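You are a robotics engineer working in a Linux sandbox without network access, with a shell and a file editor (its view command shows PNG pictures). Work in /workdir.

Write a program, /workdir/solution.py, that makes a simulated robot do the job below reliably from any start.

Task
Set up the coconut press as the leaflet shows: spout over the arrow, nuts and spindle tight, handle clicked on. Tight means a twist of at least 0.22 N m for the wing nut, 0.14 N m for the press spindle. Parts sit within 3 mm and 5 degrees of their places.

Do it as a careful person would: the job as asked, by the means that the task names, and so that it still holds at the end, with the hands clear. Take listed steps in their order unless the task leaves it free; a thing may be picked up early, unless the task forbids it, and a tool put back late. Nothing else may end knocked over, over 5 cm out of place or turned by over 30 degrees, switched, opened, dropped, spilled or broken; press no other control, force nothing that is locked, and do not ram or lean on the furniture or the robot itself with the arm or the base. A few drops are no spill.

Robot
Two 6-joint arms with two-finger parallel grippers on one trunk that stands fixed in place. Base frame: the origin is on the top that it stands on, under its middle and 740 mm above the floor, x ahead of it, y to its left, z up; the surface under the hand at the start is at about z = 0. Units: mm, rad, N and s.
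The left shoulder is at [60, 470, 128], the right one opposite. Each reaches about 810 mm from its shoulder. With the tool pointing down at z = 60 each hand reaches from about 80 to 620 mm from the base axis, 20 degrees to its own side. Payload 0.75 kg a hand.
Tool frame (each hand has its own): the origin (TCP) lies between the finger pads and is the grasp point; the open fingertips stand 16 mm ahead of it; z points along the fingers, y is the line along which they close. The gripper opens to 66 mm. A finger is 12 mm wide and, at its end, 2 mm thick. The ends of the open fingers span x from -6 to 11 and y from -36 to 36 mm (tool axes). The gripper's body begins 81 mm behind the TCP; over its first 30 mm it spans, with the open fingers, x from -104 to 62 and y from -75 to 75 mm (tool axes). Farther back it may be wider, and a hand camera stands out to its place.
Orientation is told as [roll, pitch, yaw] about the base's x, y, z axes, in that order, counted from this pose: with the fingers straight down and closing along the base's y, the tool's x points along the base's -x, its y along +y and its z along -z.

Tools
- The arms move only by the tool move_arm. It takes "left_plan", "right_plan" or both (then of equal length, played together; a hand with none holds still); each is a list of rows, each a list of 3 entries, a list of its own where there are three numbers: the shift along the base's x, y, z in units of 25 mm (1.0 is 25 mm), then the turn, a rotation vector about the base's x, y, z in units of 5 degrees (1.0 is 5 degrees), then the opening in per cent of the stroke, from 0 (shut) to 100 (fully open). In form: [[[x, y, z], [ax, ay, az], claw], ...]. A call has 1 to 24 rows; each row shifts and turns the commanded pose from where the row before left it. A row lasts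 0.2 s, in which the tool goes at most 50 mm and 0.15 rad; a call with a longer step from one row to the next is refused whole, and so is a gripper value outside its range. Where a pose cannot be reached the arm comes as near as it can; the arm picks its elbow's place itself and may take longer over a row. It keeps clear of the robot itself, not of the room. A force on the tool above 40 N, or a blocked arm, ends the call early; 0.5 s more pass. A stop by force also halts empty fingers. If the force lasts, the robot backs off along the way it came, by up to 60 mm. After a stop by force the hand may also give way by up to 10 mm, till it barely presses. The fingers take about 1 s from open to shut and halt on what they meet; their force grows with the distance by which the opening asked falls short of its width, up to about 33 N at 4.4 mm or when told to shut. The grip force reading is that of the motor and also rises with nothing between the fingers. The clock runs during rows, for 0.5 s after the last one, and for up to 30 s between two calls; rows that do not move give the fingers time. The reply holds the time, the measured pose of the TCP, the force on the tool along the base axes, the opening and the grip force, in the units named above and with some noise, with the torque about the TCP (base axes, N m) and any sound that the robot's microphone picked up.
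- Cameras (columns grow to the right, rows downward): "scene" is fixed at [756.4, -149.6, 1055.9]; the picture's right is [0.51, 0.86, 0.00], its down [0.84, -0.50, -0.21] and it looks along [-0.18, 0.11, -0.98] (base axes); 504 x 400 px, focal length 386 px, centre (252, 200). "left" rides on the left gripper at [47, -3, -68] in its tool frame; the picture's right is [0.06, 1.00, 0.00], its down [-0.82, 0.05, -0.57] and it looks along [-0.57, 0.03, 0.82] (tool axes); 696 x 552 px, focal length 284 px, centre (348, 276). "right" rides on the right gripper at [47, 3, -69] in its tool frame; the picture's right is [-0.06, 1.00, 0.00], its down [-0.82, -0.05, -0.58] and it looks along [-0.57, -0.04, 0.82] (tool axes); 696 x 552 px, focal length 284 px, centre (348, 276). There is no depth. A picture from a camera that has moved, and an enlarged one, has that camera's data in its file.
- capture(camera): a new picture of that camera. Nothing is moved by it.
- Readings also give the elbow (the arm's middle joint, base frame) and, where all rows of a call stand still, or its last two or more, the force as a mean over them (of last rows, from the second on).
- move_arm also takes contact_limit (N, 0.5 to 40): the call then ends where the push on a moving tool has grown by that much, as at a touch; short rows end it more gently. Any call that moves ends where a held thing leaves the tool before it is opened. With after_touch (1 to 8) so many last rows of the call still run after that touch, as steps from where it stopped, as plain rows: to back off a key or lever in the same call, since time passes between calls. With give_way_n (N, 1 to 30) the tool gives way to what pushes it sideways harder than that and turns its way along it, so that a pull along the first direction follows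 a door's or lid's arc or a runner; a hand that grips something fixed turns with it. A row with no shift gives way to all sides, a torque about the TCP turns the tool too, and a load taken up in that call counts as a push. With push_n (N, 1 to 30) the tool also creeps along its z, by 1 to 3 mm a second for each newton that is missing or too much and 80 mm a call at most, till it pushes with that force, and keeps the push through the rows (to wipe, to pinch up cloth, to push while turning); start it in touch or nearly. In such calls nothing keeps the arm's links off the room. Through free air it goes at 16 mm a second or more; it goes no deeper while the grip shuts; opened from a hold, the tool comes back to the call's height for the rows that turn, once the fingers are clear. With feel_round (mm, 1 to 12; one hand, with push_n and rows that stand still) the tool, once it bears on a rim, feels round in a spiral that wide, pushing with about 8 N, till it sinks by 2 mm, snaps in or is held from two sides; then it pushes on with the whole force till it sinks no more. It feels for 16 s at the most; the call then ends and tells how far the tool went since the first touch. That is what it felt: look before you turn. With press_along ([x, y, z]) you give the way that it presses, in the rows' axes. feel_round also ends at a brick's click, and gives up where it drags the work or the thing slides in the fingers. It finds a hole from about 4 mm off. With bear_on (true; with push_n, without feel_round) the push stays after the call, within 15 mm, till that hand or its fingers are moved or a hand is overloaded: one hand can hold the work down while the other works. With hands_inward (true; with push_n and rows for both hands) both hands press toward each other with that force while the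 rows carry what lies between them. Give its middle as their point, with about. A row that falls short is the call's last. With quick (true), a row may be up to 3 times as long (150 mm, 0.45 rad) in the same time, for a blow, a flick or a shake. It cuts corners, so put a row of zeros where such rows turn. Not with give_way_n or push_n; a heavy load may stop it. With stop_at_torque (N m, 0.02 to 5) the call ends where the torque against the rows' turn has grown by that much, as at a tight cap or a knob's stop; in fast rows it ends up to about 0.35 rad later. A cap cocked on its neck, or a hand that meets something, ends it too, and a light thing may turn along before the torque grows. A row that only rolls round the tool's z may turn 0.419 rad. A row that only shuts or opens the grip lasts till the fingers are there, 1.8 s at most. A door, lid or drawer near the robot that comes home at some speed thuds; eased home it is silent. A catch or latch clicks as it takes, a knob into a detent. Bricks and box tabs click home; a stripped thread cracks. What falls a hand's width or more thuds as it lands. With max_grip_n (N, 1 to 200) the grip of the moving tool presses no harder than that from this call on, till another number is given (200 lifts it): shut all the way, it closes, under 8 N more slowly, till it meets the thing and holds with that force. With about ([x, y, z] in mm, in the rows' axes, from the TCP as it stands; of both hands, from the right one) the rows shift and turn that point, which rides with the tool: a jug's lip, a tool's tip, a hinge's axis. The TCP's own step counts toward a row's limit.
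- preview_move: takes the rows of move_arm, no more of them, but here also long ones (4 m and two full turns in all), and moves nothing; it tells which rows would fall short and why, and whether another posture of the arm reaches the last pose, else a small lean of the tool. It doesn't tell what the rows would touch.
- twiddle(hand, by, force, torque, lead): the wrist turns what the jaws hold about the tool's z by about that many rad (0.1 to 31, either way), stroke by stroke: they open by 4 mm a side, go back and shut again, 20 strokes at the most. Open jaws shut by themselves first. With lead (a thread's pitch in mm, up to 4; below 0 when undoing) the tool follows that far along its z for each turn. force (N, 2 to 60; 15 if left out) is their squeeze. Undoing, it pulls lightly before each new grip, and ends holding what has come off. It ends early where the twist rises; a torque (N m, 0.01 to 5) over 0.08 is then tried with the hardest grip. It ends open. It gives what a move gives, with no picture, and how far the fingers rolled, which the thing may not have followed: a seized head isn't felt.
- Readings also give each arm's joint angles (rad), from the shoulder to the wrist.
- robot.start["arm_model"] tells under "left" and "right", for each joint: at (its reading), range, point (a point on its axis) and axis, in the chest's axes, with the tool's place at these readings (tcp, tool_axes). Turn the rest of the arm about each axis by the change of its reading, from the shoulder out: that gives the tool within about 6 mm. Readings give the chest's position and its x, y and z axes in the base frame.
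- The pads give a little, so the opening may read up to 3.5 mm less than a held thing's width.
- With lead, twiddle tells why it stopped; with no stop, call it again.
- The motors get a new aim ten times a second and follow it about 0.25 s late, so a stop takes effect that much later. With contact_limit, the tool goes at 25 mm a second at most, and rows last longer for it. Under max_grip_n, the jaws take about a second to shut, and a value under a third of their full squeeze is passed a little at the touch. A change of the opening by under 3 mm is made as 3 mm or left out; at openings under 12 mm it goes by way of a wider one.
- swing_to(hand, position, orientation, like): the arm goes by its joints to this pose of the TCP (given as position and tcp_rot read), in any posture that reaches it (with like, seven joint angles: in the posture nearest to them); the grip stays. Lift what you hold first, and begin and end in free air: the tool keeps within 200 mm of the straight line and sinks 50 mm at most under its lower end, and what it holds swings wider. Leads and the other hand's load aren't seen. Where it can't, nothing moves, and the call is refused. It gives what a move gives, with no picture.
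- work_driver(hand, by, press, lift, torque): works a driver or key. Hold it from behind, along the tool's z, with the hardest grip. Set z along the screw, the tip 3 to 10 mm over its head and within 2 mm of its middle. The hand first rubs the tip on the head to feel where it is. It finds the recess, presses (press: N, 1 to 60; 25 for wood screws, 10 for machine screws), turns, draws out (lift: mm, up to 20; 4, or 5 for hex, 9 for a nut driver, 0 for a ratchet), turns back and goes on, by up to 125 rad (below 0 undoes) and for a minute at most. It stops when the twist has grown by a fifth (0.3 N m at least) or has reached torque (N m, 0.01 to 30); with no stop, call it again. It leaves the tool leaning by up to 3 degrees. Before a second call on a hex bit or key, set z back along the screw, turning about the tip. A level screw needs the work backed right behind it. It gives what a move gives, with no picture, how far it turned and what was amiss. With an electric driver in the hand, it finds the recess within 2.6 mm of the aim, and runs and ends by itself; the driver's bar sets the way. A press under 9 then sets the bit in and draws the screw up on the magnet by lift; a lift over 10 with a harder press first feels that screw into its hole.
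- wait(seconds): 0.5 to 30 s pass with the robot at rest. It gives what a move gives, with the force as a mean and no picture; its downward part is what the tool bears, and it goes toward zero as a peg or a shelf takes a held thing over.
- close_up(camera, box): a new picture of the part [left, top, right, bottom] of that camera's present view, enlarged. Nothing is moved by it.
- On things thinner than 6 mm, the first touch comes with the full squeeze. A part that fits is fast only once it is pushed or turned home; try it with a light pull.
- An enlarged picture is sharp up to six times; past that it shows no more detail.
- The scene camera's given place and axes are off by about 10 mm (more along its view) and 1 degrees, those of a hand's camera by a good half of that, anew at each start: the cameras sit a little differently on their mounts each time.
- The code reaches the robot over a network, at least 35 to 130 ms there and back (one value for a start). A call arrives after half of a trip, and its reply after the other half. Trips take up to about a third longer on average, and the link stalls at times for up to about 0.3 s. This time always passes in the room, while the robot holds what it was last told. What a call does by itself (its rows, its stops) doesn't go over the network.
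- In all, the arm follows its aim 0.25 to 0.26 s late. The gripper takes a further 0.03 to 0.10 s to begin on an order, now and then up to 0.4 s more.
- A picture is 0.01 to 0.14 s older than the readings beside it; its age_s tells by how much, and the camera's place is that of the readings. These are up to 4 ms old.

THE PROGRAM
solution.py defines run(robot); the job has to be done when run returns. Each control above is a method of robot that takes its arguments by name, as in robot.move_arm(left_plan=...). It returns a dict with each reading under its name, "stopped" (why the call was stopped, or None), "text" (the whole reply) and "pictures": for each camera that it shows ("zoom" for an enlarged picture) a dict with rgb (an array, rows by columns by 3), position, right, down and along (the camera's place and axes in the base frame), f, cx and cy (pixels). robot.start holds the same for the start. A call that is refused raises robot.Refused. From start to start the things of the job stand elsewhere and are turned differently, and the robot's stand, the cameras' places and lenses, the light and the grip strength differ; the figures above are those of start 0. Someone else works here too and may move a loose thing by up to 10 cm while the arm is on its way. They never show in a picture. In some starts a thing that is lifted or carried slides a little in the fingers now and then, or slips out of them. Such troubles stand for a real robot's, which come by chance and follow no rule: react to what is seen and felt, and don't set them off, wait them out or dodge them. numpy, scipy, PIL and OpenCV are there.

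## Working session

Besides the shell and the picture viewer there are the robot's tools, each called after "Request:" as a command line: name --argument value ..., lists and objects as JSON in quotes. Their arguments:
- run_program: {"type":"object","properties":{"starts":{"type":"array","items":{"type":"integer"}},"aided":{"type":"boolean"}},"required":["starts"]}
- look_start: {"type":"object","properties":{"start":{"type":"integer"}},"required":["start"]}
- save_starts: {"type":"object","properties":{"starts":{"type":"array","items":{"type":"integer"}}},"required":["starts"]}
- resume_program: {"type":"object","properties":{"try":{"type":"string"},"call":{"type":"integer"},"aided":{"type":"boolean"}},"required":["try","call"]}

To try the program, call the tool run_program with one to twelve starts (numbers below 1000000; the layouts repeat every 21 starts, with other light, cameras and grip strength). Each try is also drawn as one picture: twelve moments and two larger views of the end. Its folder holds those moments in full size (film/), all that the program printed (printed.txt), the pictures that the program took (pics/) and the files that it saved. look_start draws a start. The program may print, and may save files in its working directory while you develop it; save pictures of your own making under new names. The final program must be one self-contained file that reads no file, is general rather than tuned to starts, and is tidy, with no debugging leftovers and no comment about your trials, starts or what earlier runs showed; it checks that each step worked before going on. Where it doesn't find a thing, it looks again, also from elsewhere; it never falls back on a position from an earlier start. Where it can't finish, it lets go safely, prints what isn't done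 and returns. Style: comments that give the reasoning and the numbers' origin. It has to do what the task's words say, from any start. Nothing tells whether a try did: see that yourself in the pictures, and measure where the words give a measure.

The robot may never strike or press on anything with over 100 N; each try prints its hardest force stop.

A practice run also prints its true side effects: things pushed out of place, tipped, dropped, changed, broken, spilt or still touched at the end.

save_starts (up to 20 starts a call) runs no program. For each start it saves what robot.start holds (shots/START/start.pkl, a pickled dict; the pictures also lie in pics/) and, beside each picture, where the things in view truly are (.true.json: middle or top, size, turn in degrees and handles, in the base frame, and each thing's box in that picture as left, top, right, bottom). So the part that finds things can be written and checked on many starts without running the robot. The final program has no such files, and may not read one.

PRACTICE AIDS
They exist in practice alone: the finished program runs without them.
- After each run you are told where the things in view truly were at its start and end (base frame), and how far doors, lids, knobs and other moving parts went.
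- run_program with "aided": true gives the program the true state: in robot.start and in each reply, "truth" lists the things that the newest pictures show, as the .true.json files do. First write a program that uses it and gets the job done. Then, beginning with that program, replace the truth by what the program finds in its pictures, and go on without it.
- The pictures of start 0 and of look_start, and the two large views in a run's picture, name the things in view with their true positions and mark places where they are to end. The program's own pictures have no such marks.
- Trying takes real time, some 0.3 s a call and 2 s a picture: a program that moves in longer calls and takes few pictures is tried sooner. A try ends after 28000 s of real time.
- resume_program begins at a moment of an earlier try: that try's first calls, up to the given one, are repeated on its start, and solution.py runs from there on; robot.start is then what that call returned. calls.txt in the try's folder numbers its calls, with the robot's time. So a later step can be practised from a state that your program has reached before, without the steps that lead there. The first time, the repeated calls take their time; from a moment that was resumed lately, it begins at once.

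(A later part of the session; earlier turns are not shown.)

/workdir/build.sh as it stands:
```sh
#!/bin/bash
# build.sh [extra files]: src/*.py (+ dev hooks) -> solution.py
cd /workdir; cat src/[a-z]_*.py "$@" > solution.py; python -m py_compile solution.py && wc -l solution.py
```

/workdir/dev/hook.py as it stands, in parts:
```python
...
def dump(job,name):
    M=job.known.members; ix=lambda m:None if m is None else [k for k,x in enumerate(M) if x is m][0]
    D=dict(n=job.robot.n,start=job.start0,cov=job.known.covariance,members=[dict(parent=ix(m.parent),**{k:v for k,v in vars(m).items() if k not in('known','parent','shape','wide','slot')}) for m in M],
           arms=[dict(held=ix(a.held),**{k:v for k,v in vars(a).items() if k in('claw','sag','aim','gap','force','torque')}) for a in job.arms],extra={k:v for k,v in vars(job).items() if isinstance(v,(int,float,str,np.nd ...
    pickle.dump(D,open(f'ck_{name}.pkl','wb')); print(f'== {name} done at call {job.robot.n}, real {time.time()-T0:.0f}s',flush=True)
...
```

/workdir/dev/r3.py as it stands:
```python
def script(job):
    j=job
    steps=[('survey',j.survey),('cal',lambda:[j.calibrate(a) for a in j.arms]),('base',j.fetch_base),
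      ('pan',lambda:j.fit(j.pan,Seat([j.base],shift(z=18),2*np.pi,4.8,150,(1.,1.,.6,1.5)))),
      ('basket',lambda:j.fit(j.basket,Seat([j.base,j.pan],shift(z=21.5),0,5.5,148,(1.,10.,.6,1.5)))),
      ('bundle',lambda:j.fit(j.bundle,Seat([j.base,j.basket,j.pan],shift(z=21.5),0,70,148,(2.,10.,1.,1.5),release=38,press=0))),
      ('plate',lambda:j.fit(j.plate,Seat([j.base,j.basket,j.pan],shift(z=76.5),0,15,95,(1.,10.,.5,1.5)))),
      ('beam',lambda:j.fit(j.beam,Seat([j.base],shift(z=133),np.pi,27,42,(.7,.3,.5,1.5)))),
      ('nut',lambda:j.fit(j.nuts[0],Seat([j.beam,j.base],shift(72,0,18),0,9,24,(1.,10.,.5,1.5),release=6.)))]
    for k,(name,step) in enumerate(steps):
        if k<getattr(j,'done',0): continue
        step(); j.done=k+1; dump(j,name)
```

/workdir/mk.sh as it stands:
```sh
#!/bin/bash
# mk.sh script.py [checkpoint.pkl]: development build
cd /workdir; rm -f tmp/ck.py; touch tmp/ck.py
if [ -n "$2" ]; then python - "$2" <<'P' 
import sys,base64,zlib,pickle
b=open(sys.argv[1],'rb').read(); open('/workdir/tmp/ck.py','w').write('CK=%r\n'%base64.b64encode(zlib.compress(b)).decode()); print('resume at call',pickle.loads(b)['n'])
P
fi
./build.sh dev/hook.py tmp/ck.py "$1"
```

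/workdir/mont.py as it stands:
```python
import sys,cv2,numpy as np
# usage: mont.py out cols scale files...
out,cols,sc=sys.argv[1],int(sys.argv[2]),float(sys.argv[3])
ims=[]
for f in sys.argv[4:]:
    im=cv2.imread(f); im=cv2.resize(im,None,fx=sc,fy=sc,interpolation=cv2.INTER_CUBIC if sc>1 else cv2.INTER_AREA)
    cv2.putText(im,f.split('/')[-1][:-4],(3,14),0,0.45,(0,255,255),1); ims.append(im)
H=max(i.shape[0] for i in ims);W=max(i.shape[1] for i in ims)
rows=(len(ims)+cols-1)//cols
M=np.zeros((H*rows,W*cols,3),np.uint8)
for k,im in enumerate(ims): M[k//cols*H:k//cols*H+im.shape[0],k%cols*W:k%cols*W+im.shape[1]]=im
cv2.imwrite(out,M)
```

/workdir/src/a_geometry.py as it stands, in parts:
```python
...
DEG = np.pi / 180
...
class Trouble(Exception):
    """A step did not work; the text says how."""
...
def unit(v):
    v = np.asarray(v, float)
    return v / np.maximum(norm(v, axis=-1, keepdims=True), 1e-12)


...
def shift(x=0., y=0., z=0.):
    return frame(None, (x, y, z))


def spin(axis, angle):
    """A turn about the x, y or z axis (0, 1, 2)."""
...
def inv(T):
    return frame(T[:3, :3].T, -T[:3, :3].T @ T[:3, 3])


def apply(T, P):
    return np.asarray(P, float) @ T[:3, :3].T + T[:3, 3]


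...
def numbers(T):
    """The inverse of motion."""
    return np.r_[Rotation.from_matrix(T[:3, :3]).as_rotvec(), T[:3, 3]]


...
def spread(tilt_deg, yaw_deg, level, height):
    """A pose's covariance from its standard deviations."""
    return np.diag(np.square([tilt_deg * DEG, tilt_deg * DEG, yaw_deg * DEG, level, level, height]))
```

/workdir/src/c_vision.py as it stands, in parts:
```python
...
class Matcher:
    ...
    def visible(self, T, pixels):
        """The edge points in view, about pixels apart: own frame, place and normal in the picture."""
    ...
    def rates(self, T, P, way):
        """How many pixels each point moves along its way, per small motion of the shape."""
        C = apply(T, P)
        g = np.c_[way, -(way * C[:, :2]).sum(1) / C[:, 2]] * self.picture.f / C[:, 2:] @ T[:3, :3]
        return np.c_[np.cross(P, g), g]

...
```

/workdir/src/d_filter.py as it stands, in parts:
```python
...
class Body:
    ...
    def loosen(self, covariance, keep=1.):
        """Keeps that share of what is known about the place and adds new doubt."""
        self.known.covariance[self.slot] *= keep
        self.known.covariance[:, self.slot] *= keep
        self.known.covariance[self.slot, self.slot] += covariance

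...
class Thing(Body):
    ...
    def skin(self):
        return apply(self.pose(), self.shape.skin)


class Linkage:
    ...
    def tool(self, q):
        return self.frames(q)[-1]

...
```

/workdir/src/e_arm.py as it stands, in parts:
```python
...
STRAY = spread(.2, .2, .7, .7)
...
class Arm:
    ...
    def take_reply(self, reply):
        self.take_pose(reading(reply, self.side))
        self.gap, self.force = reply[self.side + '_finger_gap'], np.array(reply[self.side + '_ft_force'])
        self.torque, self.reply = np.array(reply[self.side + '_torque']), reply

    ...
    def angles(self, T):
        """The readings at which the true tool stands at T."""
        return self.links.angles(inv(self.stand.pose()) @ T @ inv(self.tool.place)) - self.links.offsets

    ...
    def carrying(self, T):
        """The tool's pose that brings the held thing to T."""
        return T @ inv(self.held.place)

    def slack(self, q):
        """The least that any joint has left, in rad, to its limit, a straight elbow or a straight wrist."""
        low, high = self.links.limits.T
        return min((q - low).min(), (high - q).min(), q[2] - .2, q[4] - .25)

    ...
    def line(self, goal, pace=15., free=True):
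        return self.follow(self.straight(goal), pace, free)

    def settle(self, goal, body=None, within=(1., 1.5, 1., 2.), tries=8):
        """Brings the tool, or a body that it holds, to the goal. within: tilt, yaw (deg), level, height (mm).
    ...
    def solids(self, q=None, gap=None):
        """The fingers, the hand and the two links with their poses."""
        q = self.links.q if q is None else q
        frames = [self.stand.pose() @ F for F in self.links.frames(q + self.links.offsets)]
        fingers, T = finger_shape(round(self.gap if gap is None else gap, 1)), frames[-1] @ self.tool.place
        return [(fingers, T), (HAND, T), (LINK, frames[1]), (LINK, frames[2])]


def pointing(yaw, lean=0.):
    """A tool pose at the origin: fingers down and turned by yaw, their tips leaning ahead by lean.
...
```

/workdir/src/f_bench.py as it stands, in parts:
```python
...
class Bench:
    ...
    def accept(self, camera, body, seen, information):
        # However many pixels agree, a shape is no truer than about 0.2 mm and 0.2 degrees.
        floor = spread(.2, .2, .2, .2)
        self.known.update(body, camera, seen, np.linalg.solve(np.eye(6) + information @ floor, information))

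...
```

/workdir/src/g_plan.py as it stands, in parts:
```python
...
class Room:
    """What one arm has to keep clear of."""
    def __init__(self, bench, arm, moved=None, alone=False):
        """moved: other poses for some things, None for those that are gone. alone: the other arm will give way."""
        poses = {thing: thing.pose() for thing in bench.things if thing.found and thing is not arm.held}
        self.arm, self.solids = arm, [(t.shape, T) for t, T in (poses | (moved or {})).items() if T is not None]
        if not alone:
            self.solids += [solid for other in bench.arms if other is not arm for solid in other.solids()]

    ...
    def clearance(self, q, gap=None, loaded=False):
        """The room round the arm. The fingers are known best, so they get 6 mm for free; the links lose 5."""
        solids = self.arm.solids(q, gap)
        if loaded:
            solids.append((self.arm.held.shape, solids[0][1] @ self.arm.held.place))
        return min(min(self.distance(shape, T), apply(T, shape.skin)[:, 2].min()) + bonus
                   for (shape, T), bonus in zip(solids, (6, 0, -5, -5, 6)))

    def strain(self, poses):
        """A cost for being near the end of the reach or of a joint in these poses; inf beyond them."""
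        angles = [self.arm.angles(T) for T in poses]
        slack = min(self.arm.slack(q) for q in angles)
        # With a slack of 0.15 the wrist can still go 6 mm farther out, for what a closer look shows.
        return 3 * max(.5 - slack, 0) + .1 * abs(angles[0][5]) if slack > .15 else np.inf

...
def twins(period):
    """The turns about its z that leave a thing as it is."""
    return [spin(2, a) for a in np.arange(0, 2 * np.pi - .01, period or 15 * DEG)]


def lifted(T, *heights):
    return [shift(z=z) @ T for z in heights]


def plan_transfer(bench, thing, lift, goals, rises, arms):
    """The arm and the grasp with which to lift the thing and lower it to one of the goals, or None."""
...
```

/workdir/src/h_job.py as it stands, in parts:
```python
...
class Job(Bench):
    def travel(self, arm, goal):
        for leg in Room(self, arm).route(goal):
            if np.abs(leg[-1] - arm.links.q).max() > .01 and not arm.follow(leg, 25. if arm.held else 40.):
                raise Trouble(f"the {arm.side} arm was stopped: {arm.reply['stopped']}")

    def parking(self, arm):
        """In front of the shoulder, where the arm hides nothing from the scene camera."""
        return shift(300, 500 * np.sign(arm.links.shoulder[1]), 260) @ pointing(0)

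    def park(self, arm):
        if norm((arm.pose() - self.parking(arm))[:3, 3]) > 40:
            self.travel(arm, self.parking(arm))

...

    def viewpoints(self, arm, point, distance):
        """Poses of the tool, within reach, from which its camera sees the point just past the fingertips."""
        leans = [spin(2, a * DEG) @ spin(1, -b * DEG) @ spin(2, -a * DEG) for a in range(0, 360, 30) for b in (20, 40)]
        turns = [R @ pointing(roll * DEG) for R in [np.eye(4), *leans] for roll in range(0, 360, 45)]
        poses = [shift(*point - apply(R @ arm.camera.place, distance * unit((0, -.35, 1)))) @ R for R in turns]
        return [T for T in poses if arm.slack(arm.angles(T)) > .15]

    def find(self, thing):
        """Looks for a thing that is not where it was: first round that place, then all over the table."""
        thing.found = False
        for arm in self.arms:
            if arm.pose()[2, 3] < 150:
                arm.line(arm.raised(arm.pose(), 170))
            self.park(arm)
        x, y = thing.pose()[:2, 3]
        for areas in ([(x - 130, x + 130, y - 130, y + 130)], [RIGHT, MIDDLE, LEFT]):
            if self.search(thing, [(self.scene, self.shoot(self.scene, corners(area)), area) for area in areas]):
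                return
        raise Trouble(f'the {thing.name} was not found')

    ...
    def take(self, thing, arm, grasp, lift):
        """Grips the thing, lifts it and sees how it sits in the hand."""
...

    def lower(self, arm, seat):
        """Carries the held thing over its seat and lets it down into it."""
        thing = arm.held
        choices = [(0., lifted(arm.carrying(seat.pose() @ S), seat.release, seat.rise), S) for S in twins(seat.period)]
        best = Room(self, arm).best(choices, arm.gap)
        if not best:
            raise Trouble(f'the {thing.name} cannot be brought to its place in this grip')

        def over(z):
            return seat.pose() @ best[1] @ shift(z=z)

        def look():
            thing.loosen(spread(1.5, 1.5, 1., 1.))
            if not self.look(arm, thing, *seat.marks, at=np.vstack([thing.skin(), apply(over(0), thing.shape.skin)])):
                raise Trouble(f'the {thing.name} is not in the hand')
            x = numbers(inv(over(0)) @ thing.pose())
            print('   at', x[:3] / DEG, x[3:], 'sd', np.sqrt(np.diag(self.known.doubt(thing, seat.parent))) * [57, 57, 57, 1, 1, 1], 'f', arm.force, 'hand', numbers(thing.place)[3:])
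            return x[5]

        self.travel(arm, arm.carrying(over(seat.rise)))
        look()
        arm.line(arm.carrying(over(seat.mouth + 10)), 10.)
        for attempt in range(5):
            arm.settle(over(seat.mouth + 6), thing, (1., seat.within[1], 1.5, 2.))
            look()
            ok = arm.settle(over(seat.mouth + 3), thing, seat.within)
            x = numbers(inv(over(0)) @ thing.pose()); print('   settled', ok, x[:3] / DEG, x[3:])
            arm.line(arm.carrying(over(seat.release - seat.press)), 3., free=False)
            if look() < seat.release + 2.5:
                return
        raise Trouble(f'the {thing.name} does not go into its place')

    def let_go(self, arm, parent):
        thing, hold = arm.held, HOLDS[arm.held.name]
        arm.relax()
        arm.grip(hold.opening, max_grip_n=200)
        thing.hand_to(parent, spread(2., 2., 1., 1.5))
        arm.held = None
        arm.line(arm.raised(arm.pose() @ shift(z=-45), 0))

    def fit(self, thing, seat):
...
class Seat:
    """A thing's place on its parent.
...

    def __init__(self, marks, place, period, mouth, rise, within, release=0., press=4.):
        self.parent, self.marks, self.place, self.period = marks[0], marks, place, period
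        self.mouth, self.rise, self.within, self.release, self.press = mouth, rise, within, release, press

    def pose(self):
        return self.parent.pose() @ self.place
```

View /workdir/start0/pics/000_scene.png

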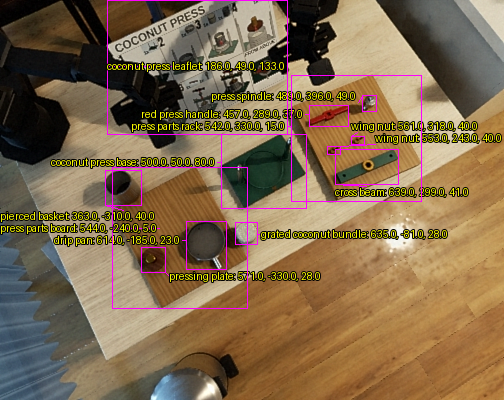

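```bash
cd /workdir
python - <<'E'
import re
s=open('src/h_job.py').read()
a=s.index('    def viewpoints(self'); b=s.index('    def find(self, thing)')
s=s[:a]+'''    def viewpoints(self, arm, point, distance, leans=(20, 40)):
        """Poses of the tool, within reach, from which its camera sees the point just past the fingertips."""
        leans = [spin(2, a * DEG) @ spin(1, -b * DEG) @ spin(2, -a * DEG) for a in range(0, 360, 30) for b in leans]
        turns = [R @ pointing(roll * DEG) for R in [np.eye(4), *leans] for roll in range(0, 360, 45)]
        poses = [shift(*point - apply(R @ arm.camera.place, distance * unit((0, -.35, 1)))) @ R for R in turns]
        return [T for T in poses if arm.slack(arm.angles(T)) > .15]

    def watch(self, arm, thing, marks, room):
        """Takes the arm to where its camera tells best how the thing stands against the marks."""
        def doubt(T):
            saved = self.known.covariance.copy(), arm.links.q
            arm.links.q = arm.angles(T)
            arm.tool.loosen(STRAY, keep=0.)
            thing.loosen(spread(2., 2., 3., 3.))
            for body in (thing, *marks):
                matcher, seen = self.matcher(arm.camera, arm.camera.wide, body), inv(arm.camera.pose()) @ body.pose()
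                points, _, normal = matcher.visible(seen, 4)
                J = matcher.rates(seen, points, normal)
                self.accept(arm.camera, body, seen, J.T @ J / 4)
            total = np.trace(self.known.doubt(thing, marks[0])[3:, 3:])
            self.known.covariance, arm.links.q = saved
            return total

        poses = self.viewpoints(arm, thing.pose()[:3, 3], 220, (20, 40, 60))
        poses = [T for T in poses if room.clearance(arm.angles(T)) > 25]
        t0=__import__('time').time(); ds=sorted(map(doubt, poses)); print('   watch', len(poses), np.sqrt(ds[:5])*10, np.sqrt(ds[-1]), __import__('time').time()-t0)
        for T in sorted(poses, key=doubt)[:5]:
            try:
                return self.travel(arm, T)
            except Trouble:
                continue
        raise Trouble(f'the {arm.side} camera cannot be brought to see the {thing.name}')

'''+s[b:]
a=s.index('    def lower(self'); b=s.index('    def let_go(self')
s=s[:a]+'''    def lower(self, arm, seat):
        """Carries the held thing over its seat and lets it down into it."""
        thing, other = arm.held, self.other(arm)
        choices = [(0., lifted(arm.carrying(seat.pose() @ S), seat.release, seat.rise), S) for S in twins(seat.period)]
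        best = Room(self, arm).best(choices, arm.gap)
        if not best:
            raise Trouble(f'the {thing.name} cannot be brought to its place in this grip')

        def over(z):
            return seat.pose() @ best[1] @ shift(z=z)

        def height():
            return (inv(over(0)) @ thing.pose())[2, 3]

        def show(tag):
            x = numbers(inv(over(0)) @ thing.pose())
            print('   ', tag, x[:3] / DEG, x[3:], 'sd', np.sqrt(np.diag(self.known.doubt(thing, seat.parent))) * [57, 57, 57, 1, 1, 1], 'f', arm.force, 'hand', numbers(thing.place)[3:])

        def look(*eyes):
            thing.loosen(spread(1.5, 1.5, 1., 1.))
            both = np.vstack([thing.skin(), apply(over(0), thing.shape.skin)])
            for eye in eyes:
                if not self.look(eye, thing, *seat.marks, at=both, margin=12 if eye is arm else 40):
                    raise Trouble(f'the {thing.name} is not in the hand')
                show(eye.side)

        self.travel(arm, arm.carrying(over(seat.rise)))
        look(arm)
        arm.line(arm.carrying(over(seat.mouth + 10)), 10.)
        eyes = [arm]
        if seat.watched:
            self.watch(other, thing, seat.marks, Room(self, other))
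            eyes.append(other)
        for attempt in range(5):
            arm.settle(over(seat.mouth + 6), thing, (1., seat.within[1], 1.5, 2.))
            look(*eyes)
            ok = arm.settle(over(seat.mouth + 3), thing, seat.within)
            show(f'settled {ok}')
            end = seat.release - seat.press
            for z in [*np.arange(seat.mouth - 5, end + 3, -10), end]:
                arm.line(arm.carrying(over(z)), 3., free=False)
                show(f'down {z}')
                if height() > max(z, seat.release) + 3:
                    break
            else:
                look(*eyes)
                if height() < seat.release + 2.5:
                    return
        raise Trouble(f'the {thing.name} does not go into its place')

'''+s[b:]
s=s.replace('''    def parking(self, arm):''','''    def other(self, arm):
        return self.right if arm is self.left else self.left

    def parking(self, arm):''')
s=s.replace("release=0., press=4.):","release=0., press=2., watched=False):").replace("        self.mouth, self.rise, self.within, self.release, self.press = mouth, rise, within, release, press","        self.mouth, self.rise, self.within, self.release, self.press = mouth, rise, within, release, press\n        self.watched = watched")
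open('src/h_job.py','w').write(s)
s=open('src/g_plan.py').read()
s=s.replace('''            self.solids += [solid for other in bench.arms if other is not arm for solid in other.solids()]''','''            self.solids += [solid for other in bench.arms if other is not arm for solid in other.solids()]''')
open('src/g_plan.py','w').write(s)
s=open('dev/r3.py').read()
s=s.replace("np.pi,27,42,(.7,.3,.5,1.5))","np.pi,27,42,(.7,.3,.5,1.5),watched=True)").replace("release=6.)","release=6.,watched=True)")
s=s.replace("      ('nut',","      ][:]; rest=[('nut',")
open('dev/r3.py','w').write(s)
E
cat dev/r3.py; ./mk.sh dev/r3.py runs/017_start1/ck_plate.pkl
```

```text
def script(job):
    j=job
    steps=[('survey',j.survey),('cal',lambda:[j.calibrate(a) for a in j.arms]),('base',j.fetch_base),
      ('pan',lambda:j.fit(j.pan,Seat([j.base],shift(z=18),2*np.pi,4.8,150,(1.,1.,.6,1.5)))),
      ('basket',lambda:j.fit(j.basket,Seat([j.base,j.pan],shift(z=21.5),0,5.5,148,(1.,10.,.6,1.5)))),
      ('bundle',lambda:j.fit(j.bundle,Seat([j.base,j.basket,j.pan],shift(z=21.5),0,70,148,(2.,10.,1.,1.5),release=38,press=0))),
      ('plate',lambda:j.fit(j.plate,Seat([j.base,j.basket,j.pan],shift(z=76.5),0,15,95,(1.,10.,.5,1.5)))),
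      ('beam',lambda:j.fit(j.beam,Seat([j.base],shift(z=133),np.pi,27,42,(.7,.3,.5,1.5),watched=True))),
      ][:]; rest=[('nut',lambda:j.fit(j.nuts[0],Seat([j.beam,j.base],shift(72,0,18),0,9,24,(1.,10.,.5,1.5),release=6.,watched=True)))]
    for k,(name,step) in enumerate(steps):
        if k<getattr(j,'done',0): continue
        step(); j.done=k+1; dump(j,name)
resume at call 208
1550 solution.py
```

Request:
resume_program --try "017_start1" --call 208 --aided true

```text
start 1: the program ran to its end; ended at 495 s after 76 calls; force stops 0; side effects: press beam is still touched; picture: runs/018_start1/film.png
truly, at the start (base frame, mm): coconut press base middle [530.0, 59.0, 80.0], turned 88.0 degrees; drip pan middle [599.0, -180.0, 23.0], turned 90.0 degrees; pierced basket middle [399.0, -335.0, 45.0], turned -38.0 degrees; grated coconut bundle middle [646.0, -292.0, 38.0], turned 78.0 degrees; pressing plate middle [527.0, -306.0, 28.0], turned 15.0 degrees; cross beam middle [656.0, 329.0, 41.0], turned 92.0 degrees; wing nut middle [578.0, 262.0, 40.0], turned 92.0 degrees; wing nut middle [576.0, 336.0, 40.0], turned 92.0 degrees; press spindle middle [493.0, 404.0, 49.0], turned 92.0 degrees; red press handle middle [477.0, 293.0, 37.0], turned 92.0 degrees; coconut press leaflet middle [178.0, 41.0, 133.0], turned 88.0 degrees; press parts rack middle [555.0, 346.0, 15.0], turned 92.0 degrees; press parts board middle [530.0, -235.0, 5.0], turned 90.0 degrees
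truly, at the end (base frame, mm): coconut press base middle [349.0, 13.0, 80.0], turned 88.0 degrees; drip pan middle [364.0, 12.0, 31.0], turned 87.0 degrees; pierced basket middle [350.0, 13.0, 57.0], turned 68.0 degrees; pressing plate middle [350.0, 13.0, 95.0], turned -50.0 degrees; cross beam middle [349.0, 11.0, 172.0], turned 88.0 degrees; wing nut middle [578.0, 262.0, 40.0], turned 92.0 degrees; wing nut middle [576.0, 336.0, 40.0], turned 92.0 degrees; press spindle middle [493.0, 404.0, 49.0], turned 92.0 degrees; red press handle middle [477.0, 293.0, 37.0], turned 92.0 degrees; coconut press leaflet middle [178.0, 41.0, 133.0], turned 88.0 degrees; press parts board middle [530.0, -235.0, 5.0], turned 90.0 degrees; press parts rack middle [555.0, 346.0, 15.0], turned 92.0 degrees
 f [-2.1  2.9 -5.8] hand [ 9.4 -0.1 19.5]
    right [-0.5  0.4  0.5] [-0.6 -1.2 30.6] sd [0.4 0.3 0.3 0.4 0.5 0.5] f [-2.1  2.9 -5.8] hand [ 9.4 -0.1 19.5]
    settled True [0.  0.5 0.1] [-0.5 -0.  30.8] sd [0.4 0.3 0.3 0.7 0.7 0.8] f [ 0.4  0.  -3.2] hand [ 9.4 -0.1 19.5]
    down 22.0 [ 0.3 -0.4 -0.2] [ 0.7  1.  26.6] sd [0.4 0.3 0.3 0.8 0.8 0.8] f [-1.   2.8  5.5] hand [ 9.4 -0.1 19.5]
    left [-0.1  0.   0.2] [ 0.3 -0.4 32.3] sd [0.5 0.3 0.3 0.9 0.7 0.9] f [-2.7  3.1 -6.2] hand [ 9.4 -0.1 19.5]
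    right [-0.3  0.1  0.1] [ 0.2 -0.3 32. ] sd [0.4 0.3 0.3 0.4 0.4 0.5] f [-2.7  3.1 -6.2] hand [ 9.4 -0.1 19.5]
    settled True [-0.5  0.4  0.2] [-0.3 -0.1 29.9] sd [0.4 0.3 0.3 0.7 0.7 0.7] f [-2.1  2.3 -5. ] hand [ 9.4 -0.1 19.5]
    down 22.0 [ 0.2 -0.6  0.3] [ 2.5  1.4 27.3] sd [0.4 0.3 0.3 0.7 0.7 0.8] f [ 3.6 -4.4 -0.9] hand [ 9.4 -0.1 19.5]
    left [-0.   0.1  0.2] [ 0.5 -0.  33.2] sd [0.5 0.3 0.3 0.8 0.7 0.8] f [-1.9  3.  -6.1] hand [ 9.5 -0.  19.5]
    right [-0.2  0.2  0.2] [ 0.4 -0.  33. ] sd [0.4 0.3 0.3 0.4 0.4 0.5] f [-1.9  3.  -6.1] hand [ 9.5 -0.1 19.4]
    settled True [-0.1  0.3  0. ] [ 0.2 -0.2 30.3] sd [0.4 0.3 0.3 0.6 0.6 0.7] f [ 0.  -1.1 -4.5] hand [ 9.5 -0.1 19.4]
    down 22.0 [-0.1 -0.2  0.1] [ 0.3  0.9 25.2] sd [0.4 0.3 0.3 0.7 0.7 0.7] f [ 0.7 -1.7 -2. ] hand [ 9.5 -0.1 19.4]
    left [-0.3  0.1  0.4] [-0.9  0.7 33.1] sd [0.5 0.3 0.3 0.8 0.6 0.8] f [-2.2  2.4 -6.8] hand [ 9.4 -0.  19.5]
    right [-0.4  0.2  0.3] [-0.8  0.9 33.2] sd [0.4 0.2 0.2 0.4 0.4 0.4] f [-2.2  2.4 -6.8] hand [ 9.4 -0.  19.5]
    settled True [-0.5 -0.2 -0.1] [ 0.  -0.3 30.4] sd [0.4 0.3 0.3 0.7 0.7 0.7] f [ 2.1 -1.4 -3.7] hand [ 9.4 -0.  19.5]
    down 22.0 [ 0.1 -0.4  0. ] [ 0.9  0.8 26.7] sd [0.4 0.3 0.3 0.7 0.7 0.7] f [0.9 0.7 0. ] hand [ 9.4 -0.  19.5]
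Traceback (most recent call last):
  File "solution.py", line 1536, in run
    try: script(job)
         ~~~~~~^^^^^
  File "solution.py", line 1550, in script
    step(); j.done=k+1; dump(j,name)
    ~~~~^^
  File "solution.py", line 1546, in <lambda>
    ('beam',lambda:j.fit(j.beam,Seat([j.base],shift(z=133),np.pi,27,42,(.7,.3,.5,1.5),watched=True))),
                   ~~~~~^^^^^^^^^^^^^^^^^^^^^^^^^^^^^^^^^^^^^^^^^^^^^^^^^^^^^^^^^^^^^^^^^^^^^^^^^^^^
  File "solution.py", line 1436, in fit
    self.lower(arm, seat)
    ~~~~~~~~~~^^^^^^^^^^^
  File "solution.py", line 1411, in lower
    raise Trouble(f'the {thing.name} does not go into its place')
<run_path>.Trouble: the beam does not go into its place
```

```bash
cd /workdir; head -40 runs/018_start1/printed.txt; ls runs/018_start1; cat runs/018_start1/trace.txt | sed -n 1,60p
```

```text
beam left lean 29.919452093209912 4.0
   [215] left sees beam 0.79 n291 moved [-0.1 -0.3 -0.2] [2.3 2.6 0.9] err [ 0.3 -5.4  0.3] yaw -0.2 tilt 0.2/0
   gap 29.8 33.1
   [227] left sees beam 0.49 n237 moved [ 1.5 -0.1 -0.4] [-0.4 -0.7  0.7] err [ 0.7 -5.6  0.5] yaw -0.6 tilt 0.3/1
    left [ 0.9 -0.9  0.2] [-1.6  2.4 43.2] sd [0.5 0.3 0.3 1.  0.8 1. ] f [ 0.9 -0.3 -1.9] hand [ 9.4 -0.1 19.5]
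   watch 26 [13.1 14.  14.3 14.3 14.5] 2.8377942871898827 0.4401106834411621
    left [0.3 0.1 0.1] [ 0.7  0.1 33.1] sd [0.6 0.3 0.3 1.1 0.8 1. ] f [-1.1  1.  -5.5] hand [ 9.3 -0.1 19.6]
    right [ 0.1  0.2 -0. ] [ 1.4  0.  32.7] sd [0.4 0.3 0.3 0.5 0.5 0.6] f [-1.1  1.  -5.5] hand [ 9.3 -0.1 19.6]
    settled True [0.1 0.5 0. ] [ 0.2 -0.3 29.9] sd [0.4 0.3 0.3 0.8 0.8 0.9] f [-1.5  1.4 -5.4] hand [ 9.3 -0.1 19.6]
    down 22.0 [ 0.3 -0.8  0.2] [ 3.5  0.9 27.6] sd [0.4 0.3 0.3 0.9 0.9 0.9] f [ 2.8 -3.7  2.5] hand [ 9.3 -0.1 19.6]
    left [-0.3  0.4  0.6] [-0.4 -1.3 31. ] sd [0.5 0.3 0.3 0.9 0.7 0.9] f [-2.1  2.9 -5.8] hand [ 9.4 -0.1 19.5]
    right [-0.5  0.4  0.5] [-0.6 -1.2 30.6] sd [0.4 0.3 0.3 0.4 0.5 0.5] f [-2.1  2.9 -5.8] hand [ 9.4 -0.1 19.5]
    settled True [0.  0.5 0.1] [-0.5 -0.  30.8] sd [0.4 0.3 0.3 0.7 0.7 0.8] f [ 0.4  0.  -3.2] hand [ 9.4 -0.1 19.5]
    down 22.0 [ 0.3 -0.4 -0.2] [ 0.7  1.  26.6] sd [0.4 0.3 0.3 0.8 0.8 0.8] f [-1.   2.8  5.5] hand [ 9.4 -0.1 19.5]
    left [-0.1  0.   0.2] [ 0.3 -0.4 32.3] sd [0.5 0.3 0.3 0.9 0.7 0.9] f [-2.7  3.1 -6.2] hand [ 9.4 -0.1 19.5]
    right [-0.3  0.1  0.1] [ 0.2 -0.3 32. ] sd [0.4 0.3 0.3 0.4 0.4 0.5] f [-2.7  3.1 -6.2] hand [ 9.4 -0.1 19.5]
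    settled True [-0.5  0.4  0.2] [-0.3 -0.1 29.9] sd [0.4 0.3 0.3 0.7 0.7 0.7] f [-2.1  2.3 -5. ] hand [ 9.4 -0.1 19.5]
    down 22.0 [ 0.2 -0.6  0.3] [ 2.5  1.4 27.3] sd [0.4 0.3 0.3 0.7 0.7 0.8] f [ 3.6 -4.4 -0.9] hand [ 9.4 -0.1 19.5]
    left [-0.   0.1  0.2] [ 0.5 -0.  33.2] sd [0.5 0.3 0.3 0.8 0.7 0.8] f [-1.9  3.  -6.1] hand [ 9.5 -0.  19.5]
    right [-0.2  0.2  0.2] [ 0.4 -0.  33. ] sd [0.4 0.3 0.3 0.4 0.4 0.5] f [-1.9  3.  -6.1] hand [ 9.5 -0.1 19.4]
    settled True [-0.1  0.3  0. ] [ 0.2 -0.2 30.3] sd [0.4 0.3 0.3 0.6 0.6 0.7] f [ 0.  -1.1 -4.5] hand [ 9.5 -0.1 19.4]
    down 22.0 [-0.1 -0.2  0.1] [ 0.3  0.9 25.2] sd [0.4 0.3 0.3 0.7 0.7 0.7] f [ 0.7 -1.7 -2. ] hand [ 9.5 -0.1 19.4]
    left [-0.3  0.1  0.4] [-0.9  0.7 33.1] sd [0.5 0.3 0.3 0.8 0.6 0.8] f [-2.2  2.4 -6.8] hand [ 9.4 -0.  19.5]
    right [-0.4  0.2  0.3] [-0.8  0.9 33.2] sd [0.4 0.2 0.2 0.4 0.4 0.4] f [-2.2  2.4 -6.8] hand [ 9.4 -0.  19.5]
    settled True [-0.5 -0.2 -0.1] [ 0.  -0.3 30.4] sd [0.4 0.3 0.3 0.7 0.7 0.7] f [ 2.1 -1.4 -3.7] hand [ 9.4 -0.  19.5]
    down 22.0 [ 0.1 -0.4  0. ] [ 0.9  0.8 26.7] sd [0.4 0.3 0.3 0.7 0.7 0.7] f [0.9 0.7 0. ] hand [ 9.4 -0.  19.5]
Traceback (most recent call last):
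  File "solution.py", line 1536, in run
    try: script(job)
         ~~~~~~^^^^^
  File "solution.py", line 1550, in script
    step(); j.done=k+1; dump(j,name)
    ~~~~^^
  File "solution.py", line 1546, in <lambda>
    ('beam',lambda:j.fit(j.beam,Seat([j.base],shift(z=133),np.pi,27,42,(.7,.3,.5,1.5),watched=True))),
                   ~~~~~^^^^^^^^^^^^^^^^^^^^^^^^^^^^^^^^^^^^^^^^^^^^^^^^^^^^^^^^^^^^^^^^^^^^^^^^^^^^
  File "solution.py", line 1436, in fit
    self.lower(arm, seat)
    ~~~~~~~~~~^^^^^^^^^^^
  File "solution.py", line 1411, in lower
calls.txt
film
film.png
o0215.jpg
o0221.jpg
o0227.jpg
o0232.jpg
o0239.jpg
o0240.jpg
o0251.jpg
o0252.jpg
o0261.jpg
o0262.jpg
o0269.jpg
o0270.jpg
o0277.jpg
o0278.jpg
p0215.pkl
p0221.pkl
p0227.pkl
p0232.pkl
p0239.pkl
p0240.pkl
p0251.pkl
p0252.pkl
p0261.pkl
p0262.pkl
p0269.pkl
p0270.pkl
p0277.pkl
p0278.pkl
pics
printed.txt
solution.py
trace.txt
209 right rows 2 p [337.6  13.  175.6] f [-2.2 -5.3 -1.7] tq [0.04, -0.04, -0.05] gap 40.0 0.0
210 right rows 22 p [ 302.9 -496.5  263.2] f [2.5 0.6 1. ] tq [-0.02, 0.0, -0.05] gap 40.0 0.0
211 right rows 1 p [ 305.1 -496.   255.8] f [-0.9  0.8 -0.4] tq [-0.04, -0.03, -0.06] gap 40.0 0.1
212 left rows 1 p [301.5 498.5 255.8] f [-0.9 -1.6 -1.5] tq [0.0, 0.03, 0.02] gap 45.8 0.1
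213 left rows 24 p [651.3 361.5  94.4] f [-8.3  0.8 -1.2] tq [0.06, 0.09, 0.03] gap 45.8 0.0
214 left rows 1 p [652.5 362.7  97.1] f [ 7.1  0.1 -0.5] tq [0.03, -0.01, 0.09] gap 45.8 0.0
216 left rows 3 p [658.2 345.   80. ] f [-1.1 -0.6  1. ] tq [0.08, 0.04, -0.07] gap 45.8 0.1
217 left rows 1 p [657.1 345.8  78.6] f [ 0.2 -0.7  1. ] tq [-0.03, -0.04, -0.03] gap 45.8 0.1
218 left rows 1 p [656.7 345.8  78.2] f [ 2.6 -0.5  0.6] tq [-0.02, 0.08, 0.01] gap 45.8 0.1
219 left rows 1 p [657.  345.8  77.3] f [2.4 0.  1.6] tq [-0.01, 0.08, 0.02] gap 45.8 0.0
220 left rows 1 p [656.9 346.   75.1] f [ 3.  -0.5  2.1] tq [0.02, 0.04, 0.01] gap 45.8 0.0
222 left rows 3 p [658.5 337.1  53.9] f [-9.4  1.9  4.3] tq [0.06, 0.18, -0.02] gap 46.0 0.6
223 left rows 1 p [660.3 333.7  55. ] f [ 2.8 -0.3  1.4] tq [0.04, 0.07, 0.03] gap 45.8 0.1
224 left rows 1 p [658.8 333.4  54.9] f [3.3 0.7 1.2] tq [-0.03, -0.08, -0.02] gap 45.8 0.2
225 left rows 1 p [657.9 333.3  55. ] f [0.8 0.9 1.2] tq [-0.05, 0.1, 0.01] gap 29.8 33.1
226 left rows 4 p [653.6 334.4  59. ] f [-10.2   0.2  -4.8] tq [0.06, -0.04, -0.06] gap 29.8 32.9
228 left rows 11 p [606.1 337.9 191.9] f [ 1.6  0.3 -5.8] tq [0.07, -0.07, -0.03] gap 29.8 33.3
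229 left rows 24 p [400.4  43.2 207.3] f [ 5.3 -4.9 -2.2] tq [0.0, 0.04, -0.08] gap 29.8 32.5
230 left rows 4 p [348.7  17.  205.9] f [ 3.6 -4.5 -2.9] tq [0.04, 0.04, -0.01] gap 29.8 32.8
231 left rows 1 p [352.8  20.  198.4] f [ 0.9 -0.3 -1.9] tq [0.09, 0.06, 0.02] gap 29.8 32.9
233 left rows 1 p [349.4  19.2 187.2] f [-2.9  4.9 -5.7] tq [-0.03, -0.01, 0.0] gap 29.8 33.4
234 right rows 7 p [ 305.3 -496.6  352.1] f [-2.1  0.1 -2.4] tq [-0.03, -0.04, 0.08] gap 40.0 0.1
235 right rows 24 p [ 376.6 -210.3  351.9] f [-1.5 -3.5 -4.2] tq [-0.05, 0.11, 0.04] gap 40.0 0.1
236 right rows 13 p [255.1 -16.3 354.9] f [-0.5 -2.7 -1.2] tq [-0.08, 0.06, 0.02] gap 40.0 0.0
237 right rows 7 p [255.4 -17.9 272.1] f [0.9 4.  0.8] tq [-0.09, 0.04, 0.04] gap 40.0 0.0
238 left rows 1 p [351.2  17.4 188.2] f [-1.1  1.  -5.5] tq [0.05, 0.03, -0.01] gap 29.8 32.8
241 left rows 1 p [351.2  16.9 188.5] f [ 1.2 -2.5 -2.8] tq [0.03, -0.05, 0.06] gap 29.8 33.0
242 left rows 1 p [351.6  17.9 187.3] f [ 1.8 -2.3 -2.2] tq [0.02, 0.06, -0.04] gap 29.8 32.5
243 left rows 1 p [352.5  19.5 184.5] f [ 2.5 -2.7 -2.9] tq [0.02, 0.03, -0.1] gap 29.8 33.1
244 left rows 1 p [351.2  17.9 185.3] f [ 0.2 -0.1 -4.1] tq [0.09, 0.07, -0.01] gap 29.8 32.9
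245 left rows 1 p [352.1  18.9 184.8] f [-0.3  0.3 -5. ] tq [0.01, -0.02, -0.03] gap 29.8 32.8
246 left rows 1 p [352.1  18.9 184.8] f [ 0.1  0.  -5. ] tq [0.01, 0.0, -0.07] gap 29.8 32.9
247 left rows 1 p [351.6  18.3 185.1] f [ 0.   0.1 -4.9] tq [0.07, -0.03, -0.09] gap 29.8 33.0
248 left rows 1 p [351.3  18.6 185. ] f [-1.5  1.4 -5.4] tq [0.0, -0.06, 0.05] gap 29.8 32.9
249 left rows 4 p [352.5  15.8 182.7] f [ 2.8 -3.7  2.5] tq [0.28, 0.09, 0.01] gap 29.8 33.7
250 left rows 1 p [350.5  19.  186.4] f [-2.1  2.9 -5.8] tq [-0.03, 0.0, 0.0] gap 29.8 32.9
253 left rows 1 p [352.3  18.4 187.1] f [-1.6  1.6 -5.4] tq [0.01, 0.08, -0.02] gap 29.8 33.2
254 left rows 1 p [351.7  18.2 187.2] f [-0.5  1.2 -4.2] tq [-0.04, 0.0, 0.06] gap 29.8 33.0
255 left rows 1 p [351.6  18.1 187.2] f [ 0.3 -0.7 -3.6] tq [-0.04, -0.03, -0.04] gap 29.8 33.0
256 left rows 1 p [351.8  18.4 186.5] f [ 2.5 -2.5 -3.3] tq [0.0, 0.04, -0.07] gap 29.8 32.3
257 left rows 1 p [351.4  19.  186.3] f [ 0.4  0.  -3.2] tq [-0.03, 0.04, 0.05] gap 29.8 33.0
258 left rows 6 p [352.4  18.1 182.2] f [-1.   2.8  5.5] tq [0.34, 0.12, 0.06] gap 29.8 32.9
259 left rows 1 p [351.2  19.7 185.9] f [-2.1  1.9 -5.8] tq [-0.05, -0.04, -0.02] gap 29.8 33.3
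260 left rows 1 p [351.1  18.4 187.8] f [-2.7  3.1 -6.2] tq [0.07, 0.06, -0.02] gap 29.8 32.8
263 left rows 1 p [351.2  17.  186.5] f [-1.8  1.8 -4.7] tq [0.1, 0.05, 0.01] gap 29.8 33.3
264 left rows 1 p [351.5  17.8 186. ] f [ 0.8  0.4 -4.9] tq [-0.02, -0.03, 0.01] gap 29.8 33.0
265 left rows 1 p [352.   19.2 185.2] f [-0.9  1.8 -6.2] tq [-0.04, -0.02, -0.04] gap 29.8 32.7
266 left rows 1 p [351.3  18.8 185.6] f [-2.1  2.3 -5. ] tq [0.05, 0.0, 0.01] gap 29.8 33.0
267 left rows 1 p [352.6  16.4 182.9] f [ 3.6 -4.4 -0.9] tq [0.21, 0.09, 0.06] gap 29.8 33.5
268 left rows 1 p [351.5  18.3 189.1] f [-1.9  3.  -6.1] tq [-0.03, -0.01, 0.0] gap 29.8 32.6
271 left rows 1 p [352.7  17.  189.4] f [ 1.8 -2.7 -1. ] tq [0.09, 0.06, -0.01] gap 29.8 33.3
272 left rows 1 p [351.9  18.  186.5] f [ 1.7 -2.2 -3.4] tq [-0.03, -0.07, -0.02] gap 29.8 33.1
273 left rows 1 p [351.1  18.4 186.1] f [ 0.  -1.1 -4.5] tq [-0.02, -0.09, 0.04] gap 29.8 32.8
274 left rows 4 p [352.3  18.4 181. ] f [ 0.7 -1.7 -2. ] tq [0.06, 0.08, 0.01] gap 29.8 32.6
275 left rows 1 p [350.6  20.4 185.5] f [-1.8  2.8 -6.3] tq [-0.02, 0.01, -0.04] gap 29.8 33.2
276 left rows 1 p [351.9  19.7 188.5] f [-2.2  2.4 -6.8] tq [-0.04, 0.01, -0.03] gap 29.8 33.0
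279 left rows 1 p [351.9  18.7 185. ] f [-3.5  4.4 -5. ] tq [0.01, -0.03, 0.04] gap 29.8 33.8
280 left rows 1 p [351.4  18.2 185.1] f [ 0.  -0.9 -6.9] tq [0.05, 0.04, -0.02] gap 29.8 33.4
281 left rows 1 p [351.2  18.3 185.2] f [ 0.2  0.1 -7. ] tq [-0.03, -0.02, 0.01] gap 29.8 33.1
282 left rows 1 p [353.1  17.1 191.6] f [ 3.9 -5.1 -2.9] tq [0.01, 0.08, 0.04] gap 29.8 33.5
```

```bash
cd /workdir && python mont.py tmp/m.png 2 1 runs/018_start1/o0239.jpg runs/018_start1/o0240.jpg runs/018_start1/o0277.jpg runs/018_start1/o0278.jpg; sed -n 60,70p runs/018_start1/trace.txt
```

```text
282 left rows 1 p [353.1  17.1 191.6] f [ 3.9 -5.1 -2.9] tq [0.01, 0.08, 0.04] gap 29.8 33.5
283 left rows 1 p [351.1  18.8 186.2] f [ 2.1 -1.4 -3.7] tq [-0.02, -0.09, 0.0] gap 29.8 32.5
284 left rows 5 p [352.   18.  182.4] f [0.9 0.7 0. ] tq [0.21, 0.11, 0.08] gap 29.8 33.5
```

View /workdir/tmp/m.png

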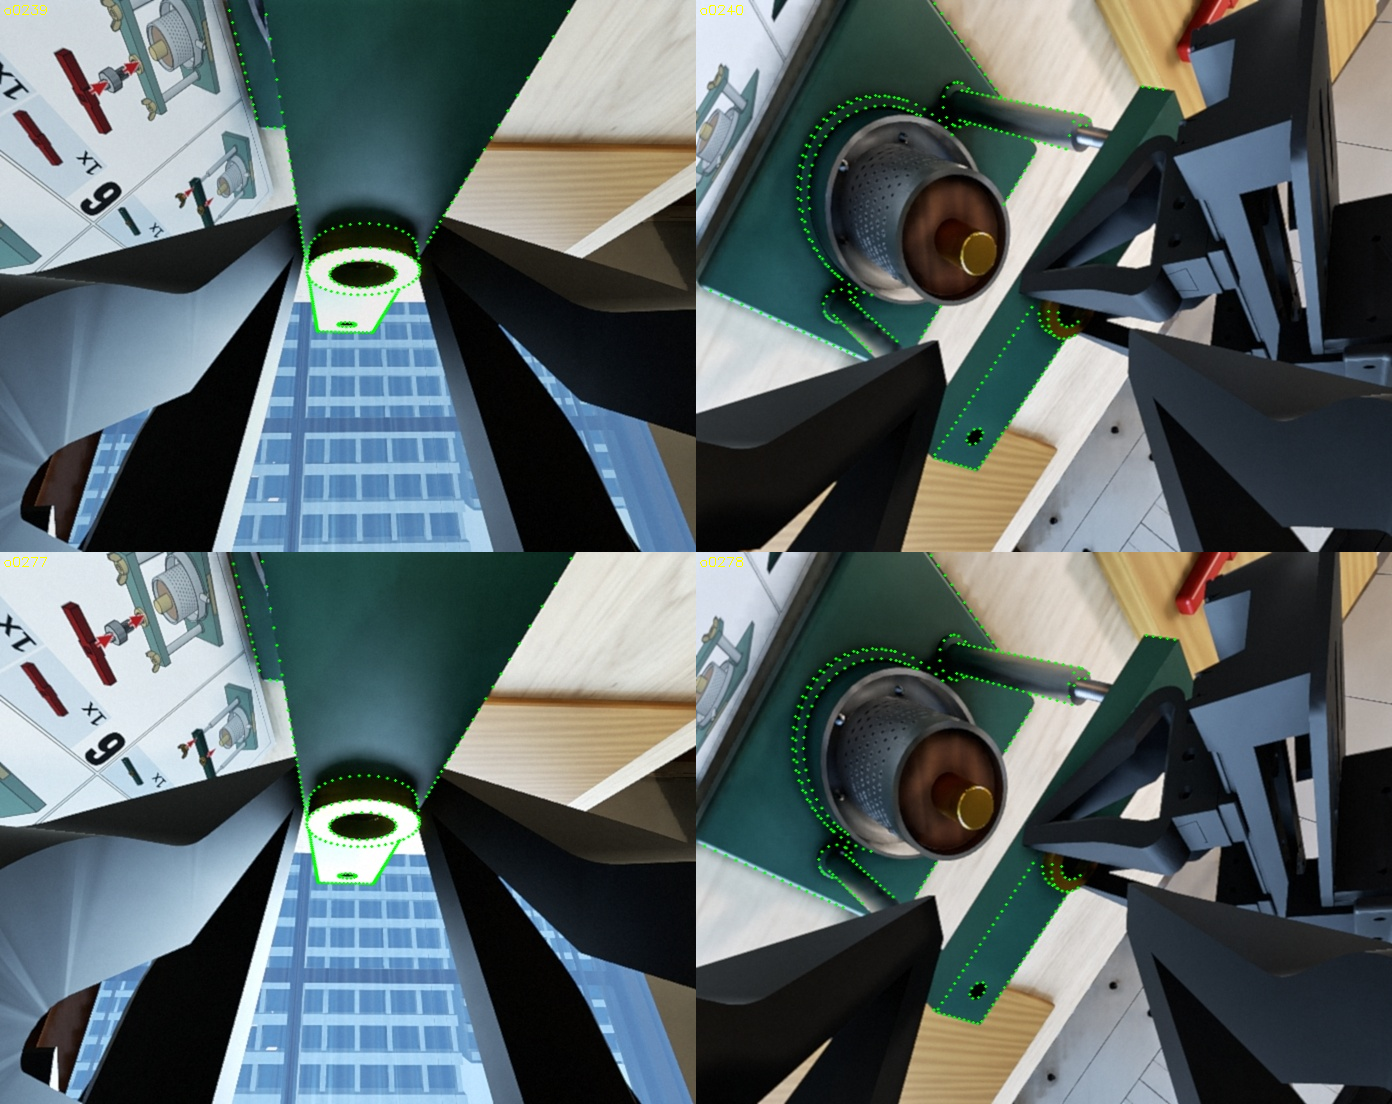

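```bash
cd /workdir && cat > dev/r4.py <<'E'
def script(job):
    j=job; arm=j.left; thing=j.beam
    seat=Seat([j.base],shift(z=133),np.pi,27,42,(.7,.3,.5,1.5),watched=True)
    if not arm.held:
        goals = [seat.pose() @ S for S in twins(seat.period)]
        arm,grasp=plan_transfer(j, thing, 20, goals, (seat.release, seat.rise), j.arms)
        j.park(j.right); j.take(thing,arm,grasp,20)
    S=min(twins(np.pi),key=lambda S:Room(j,arm).strain([arm.carrying(seat.pose()@S)]))
    over=lambda z:seat.pose()@S@shift(z=z)
    def show(tag):
        x = numbers(inv(over(0)) @ thing.pose())
        print('   ', tag, x[:3] / DEG, x[3:], 'f', arm.force, arm.torque*100, 'hand', numbers(thing.place)[3:], 'aim-q',(arm.aim-arm.links.q)*1000)
    def look():
        thing.loosen(spread(1.5, 1.5, 1., 1.))
        both = np.vstack([thing.skin(), apply(over(0), thing.shape.skin)])
        for eye in j.arms:
            j.look(eye, thing, *seat.marks, at=both, margin=12 if eye is arm else 40); show(eye.side)
    if not getattr(j,'ready',0):
        j.travel(arm, arm.carrying(over(42))); j.look(arm,thing)
        arm.line(arm.carrying(over(37)), 10.)
        j.watch(j.right,thing,seat.marks,Room(j,j.right))
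        arm.settle(over(33), thing, (1., .3, 1.5, 2.)); look()
        arm.settle(over(30), thing, seat.within); show('settled')
        j.ready=1; dump(j,'over')
    r=j.robot.move_arm(left_plan=[[[0,0,0],[0,0,0],arm.claw]]*6,push_n=6,feel_round=3,press_along=[0,0,-1])
    print(r['text']); arm.take_reply(r); show('felt'); look()
    r=j.robot.wait(seconds=1); arm.take_reply(r); show('wait')
E
./mk.sh dev/r4.py runs/017_start1/ck_plate.pkl
```

```text
resume at call 208
1565 solution.py
```

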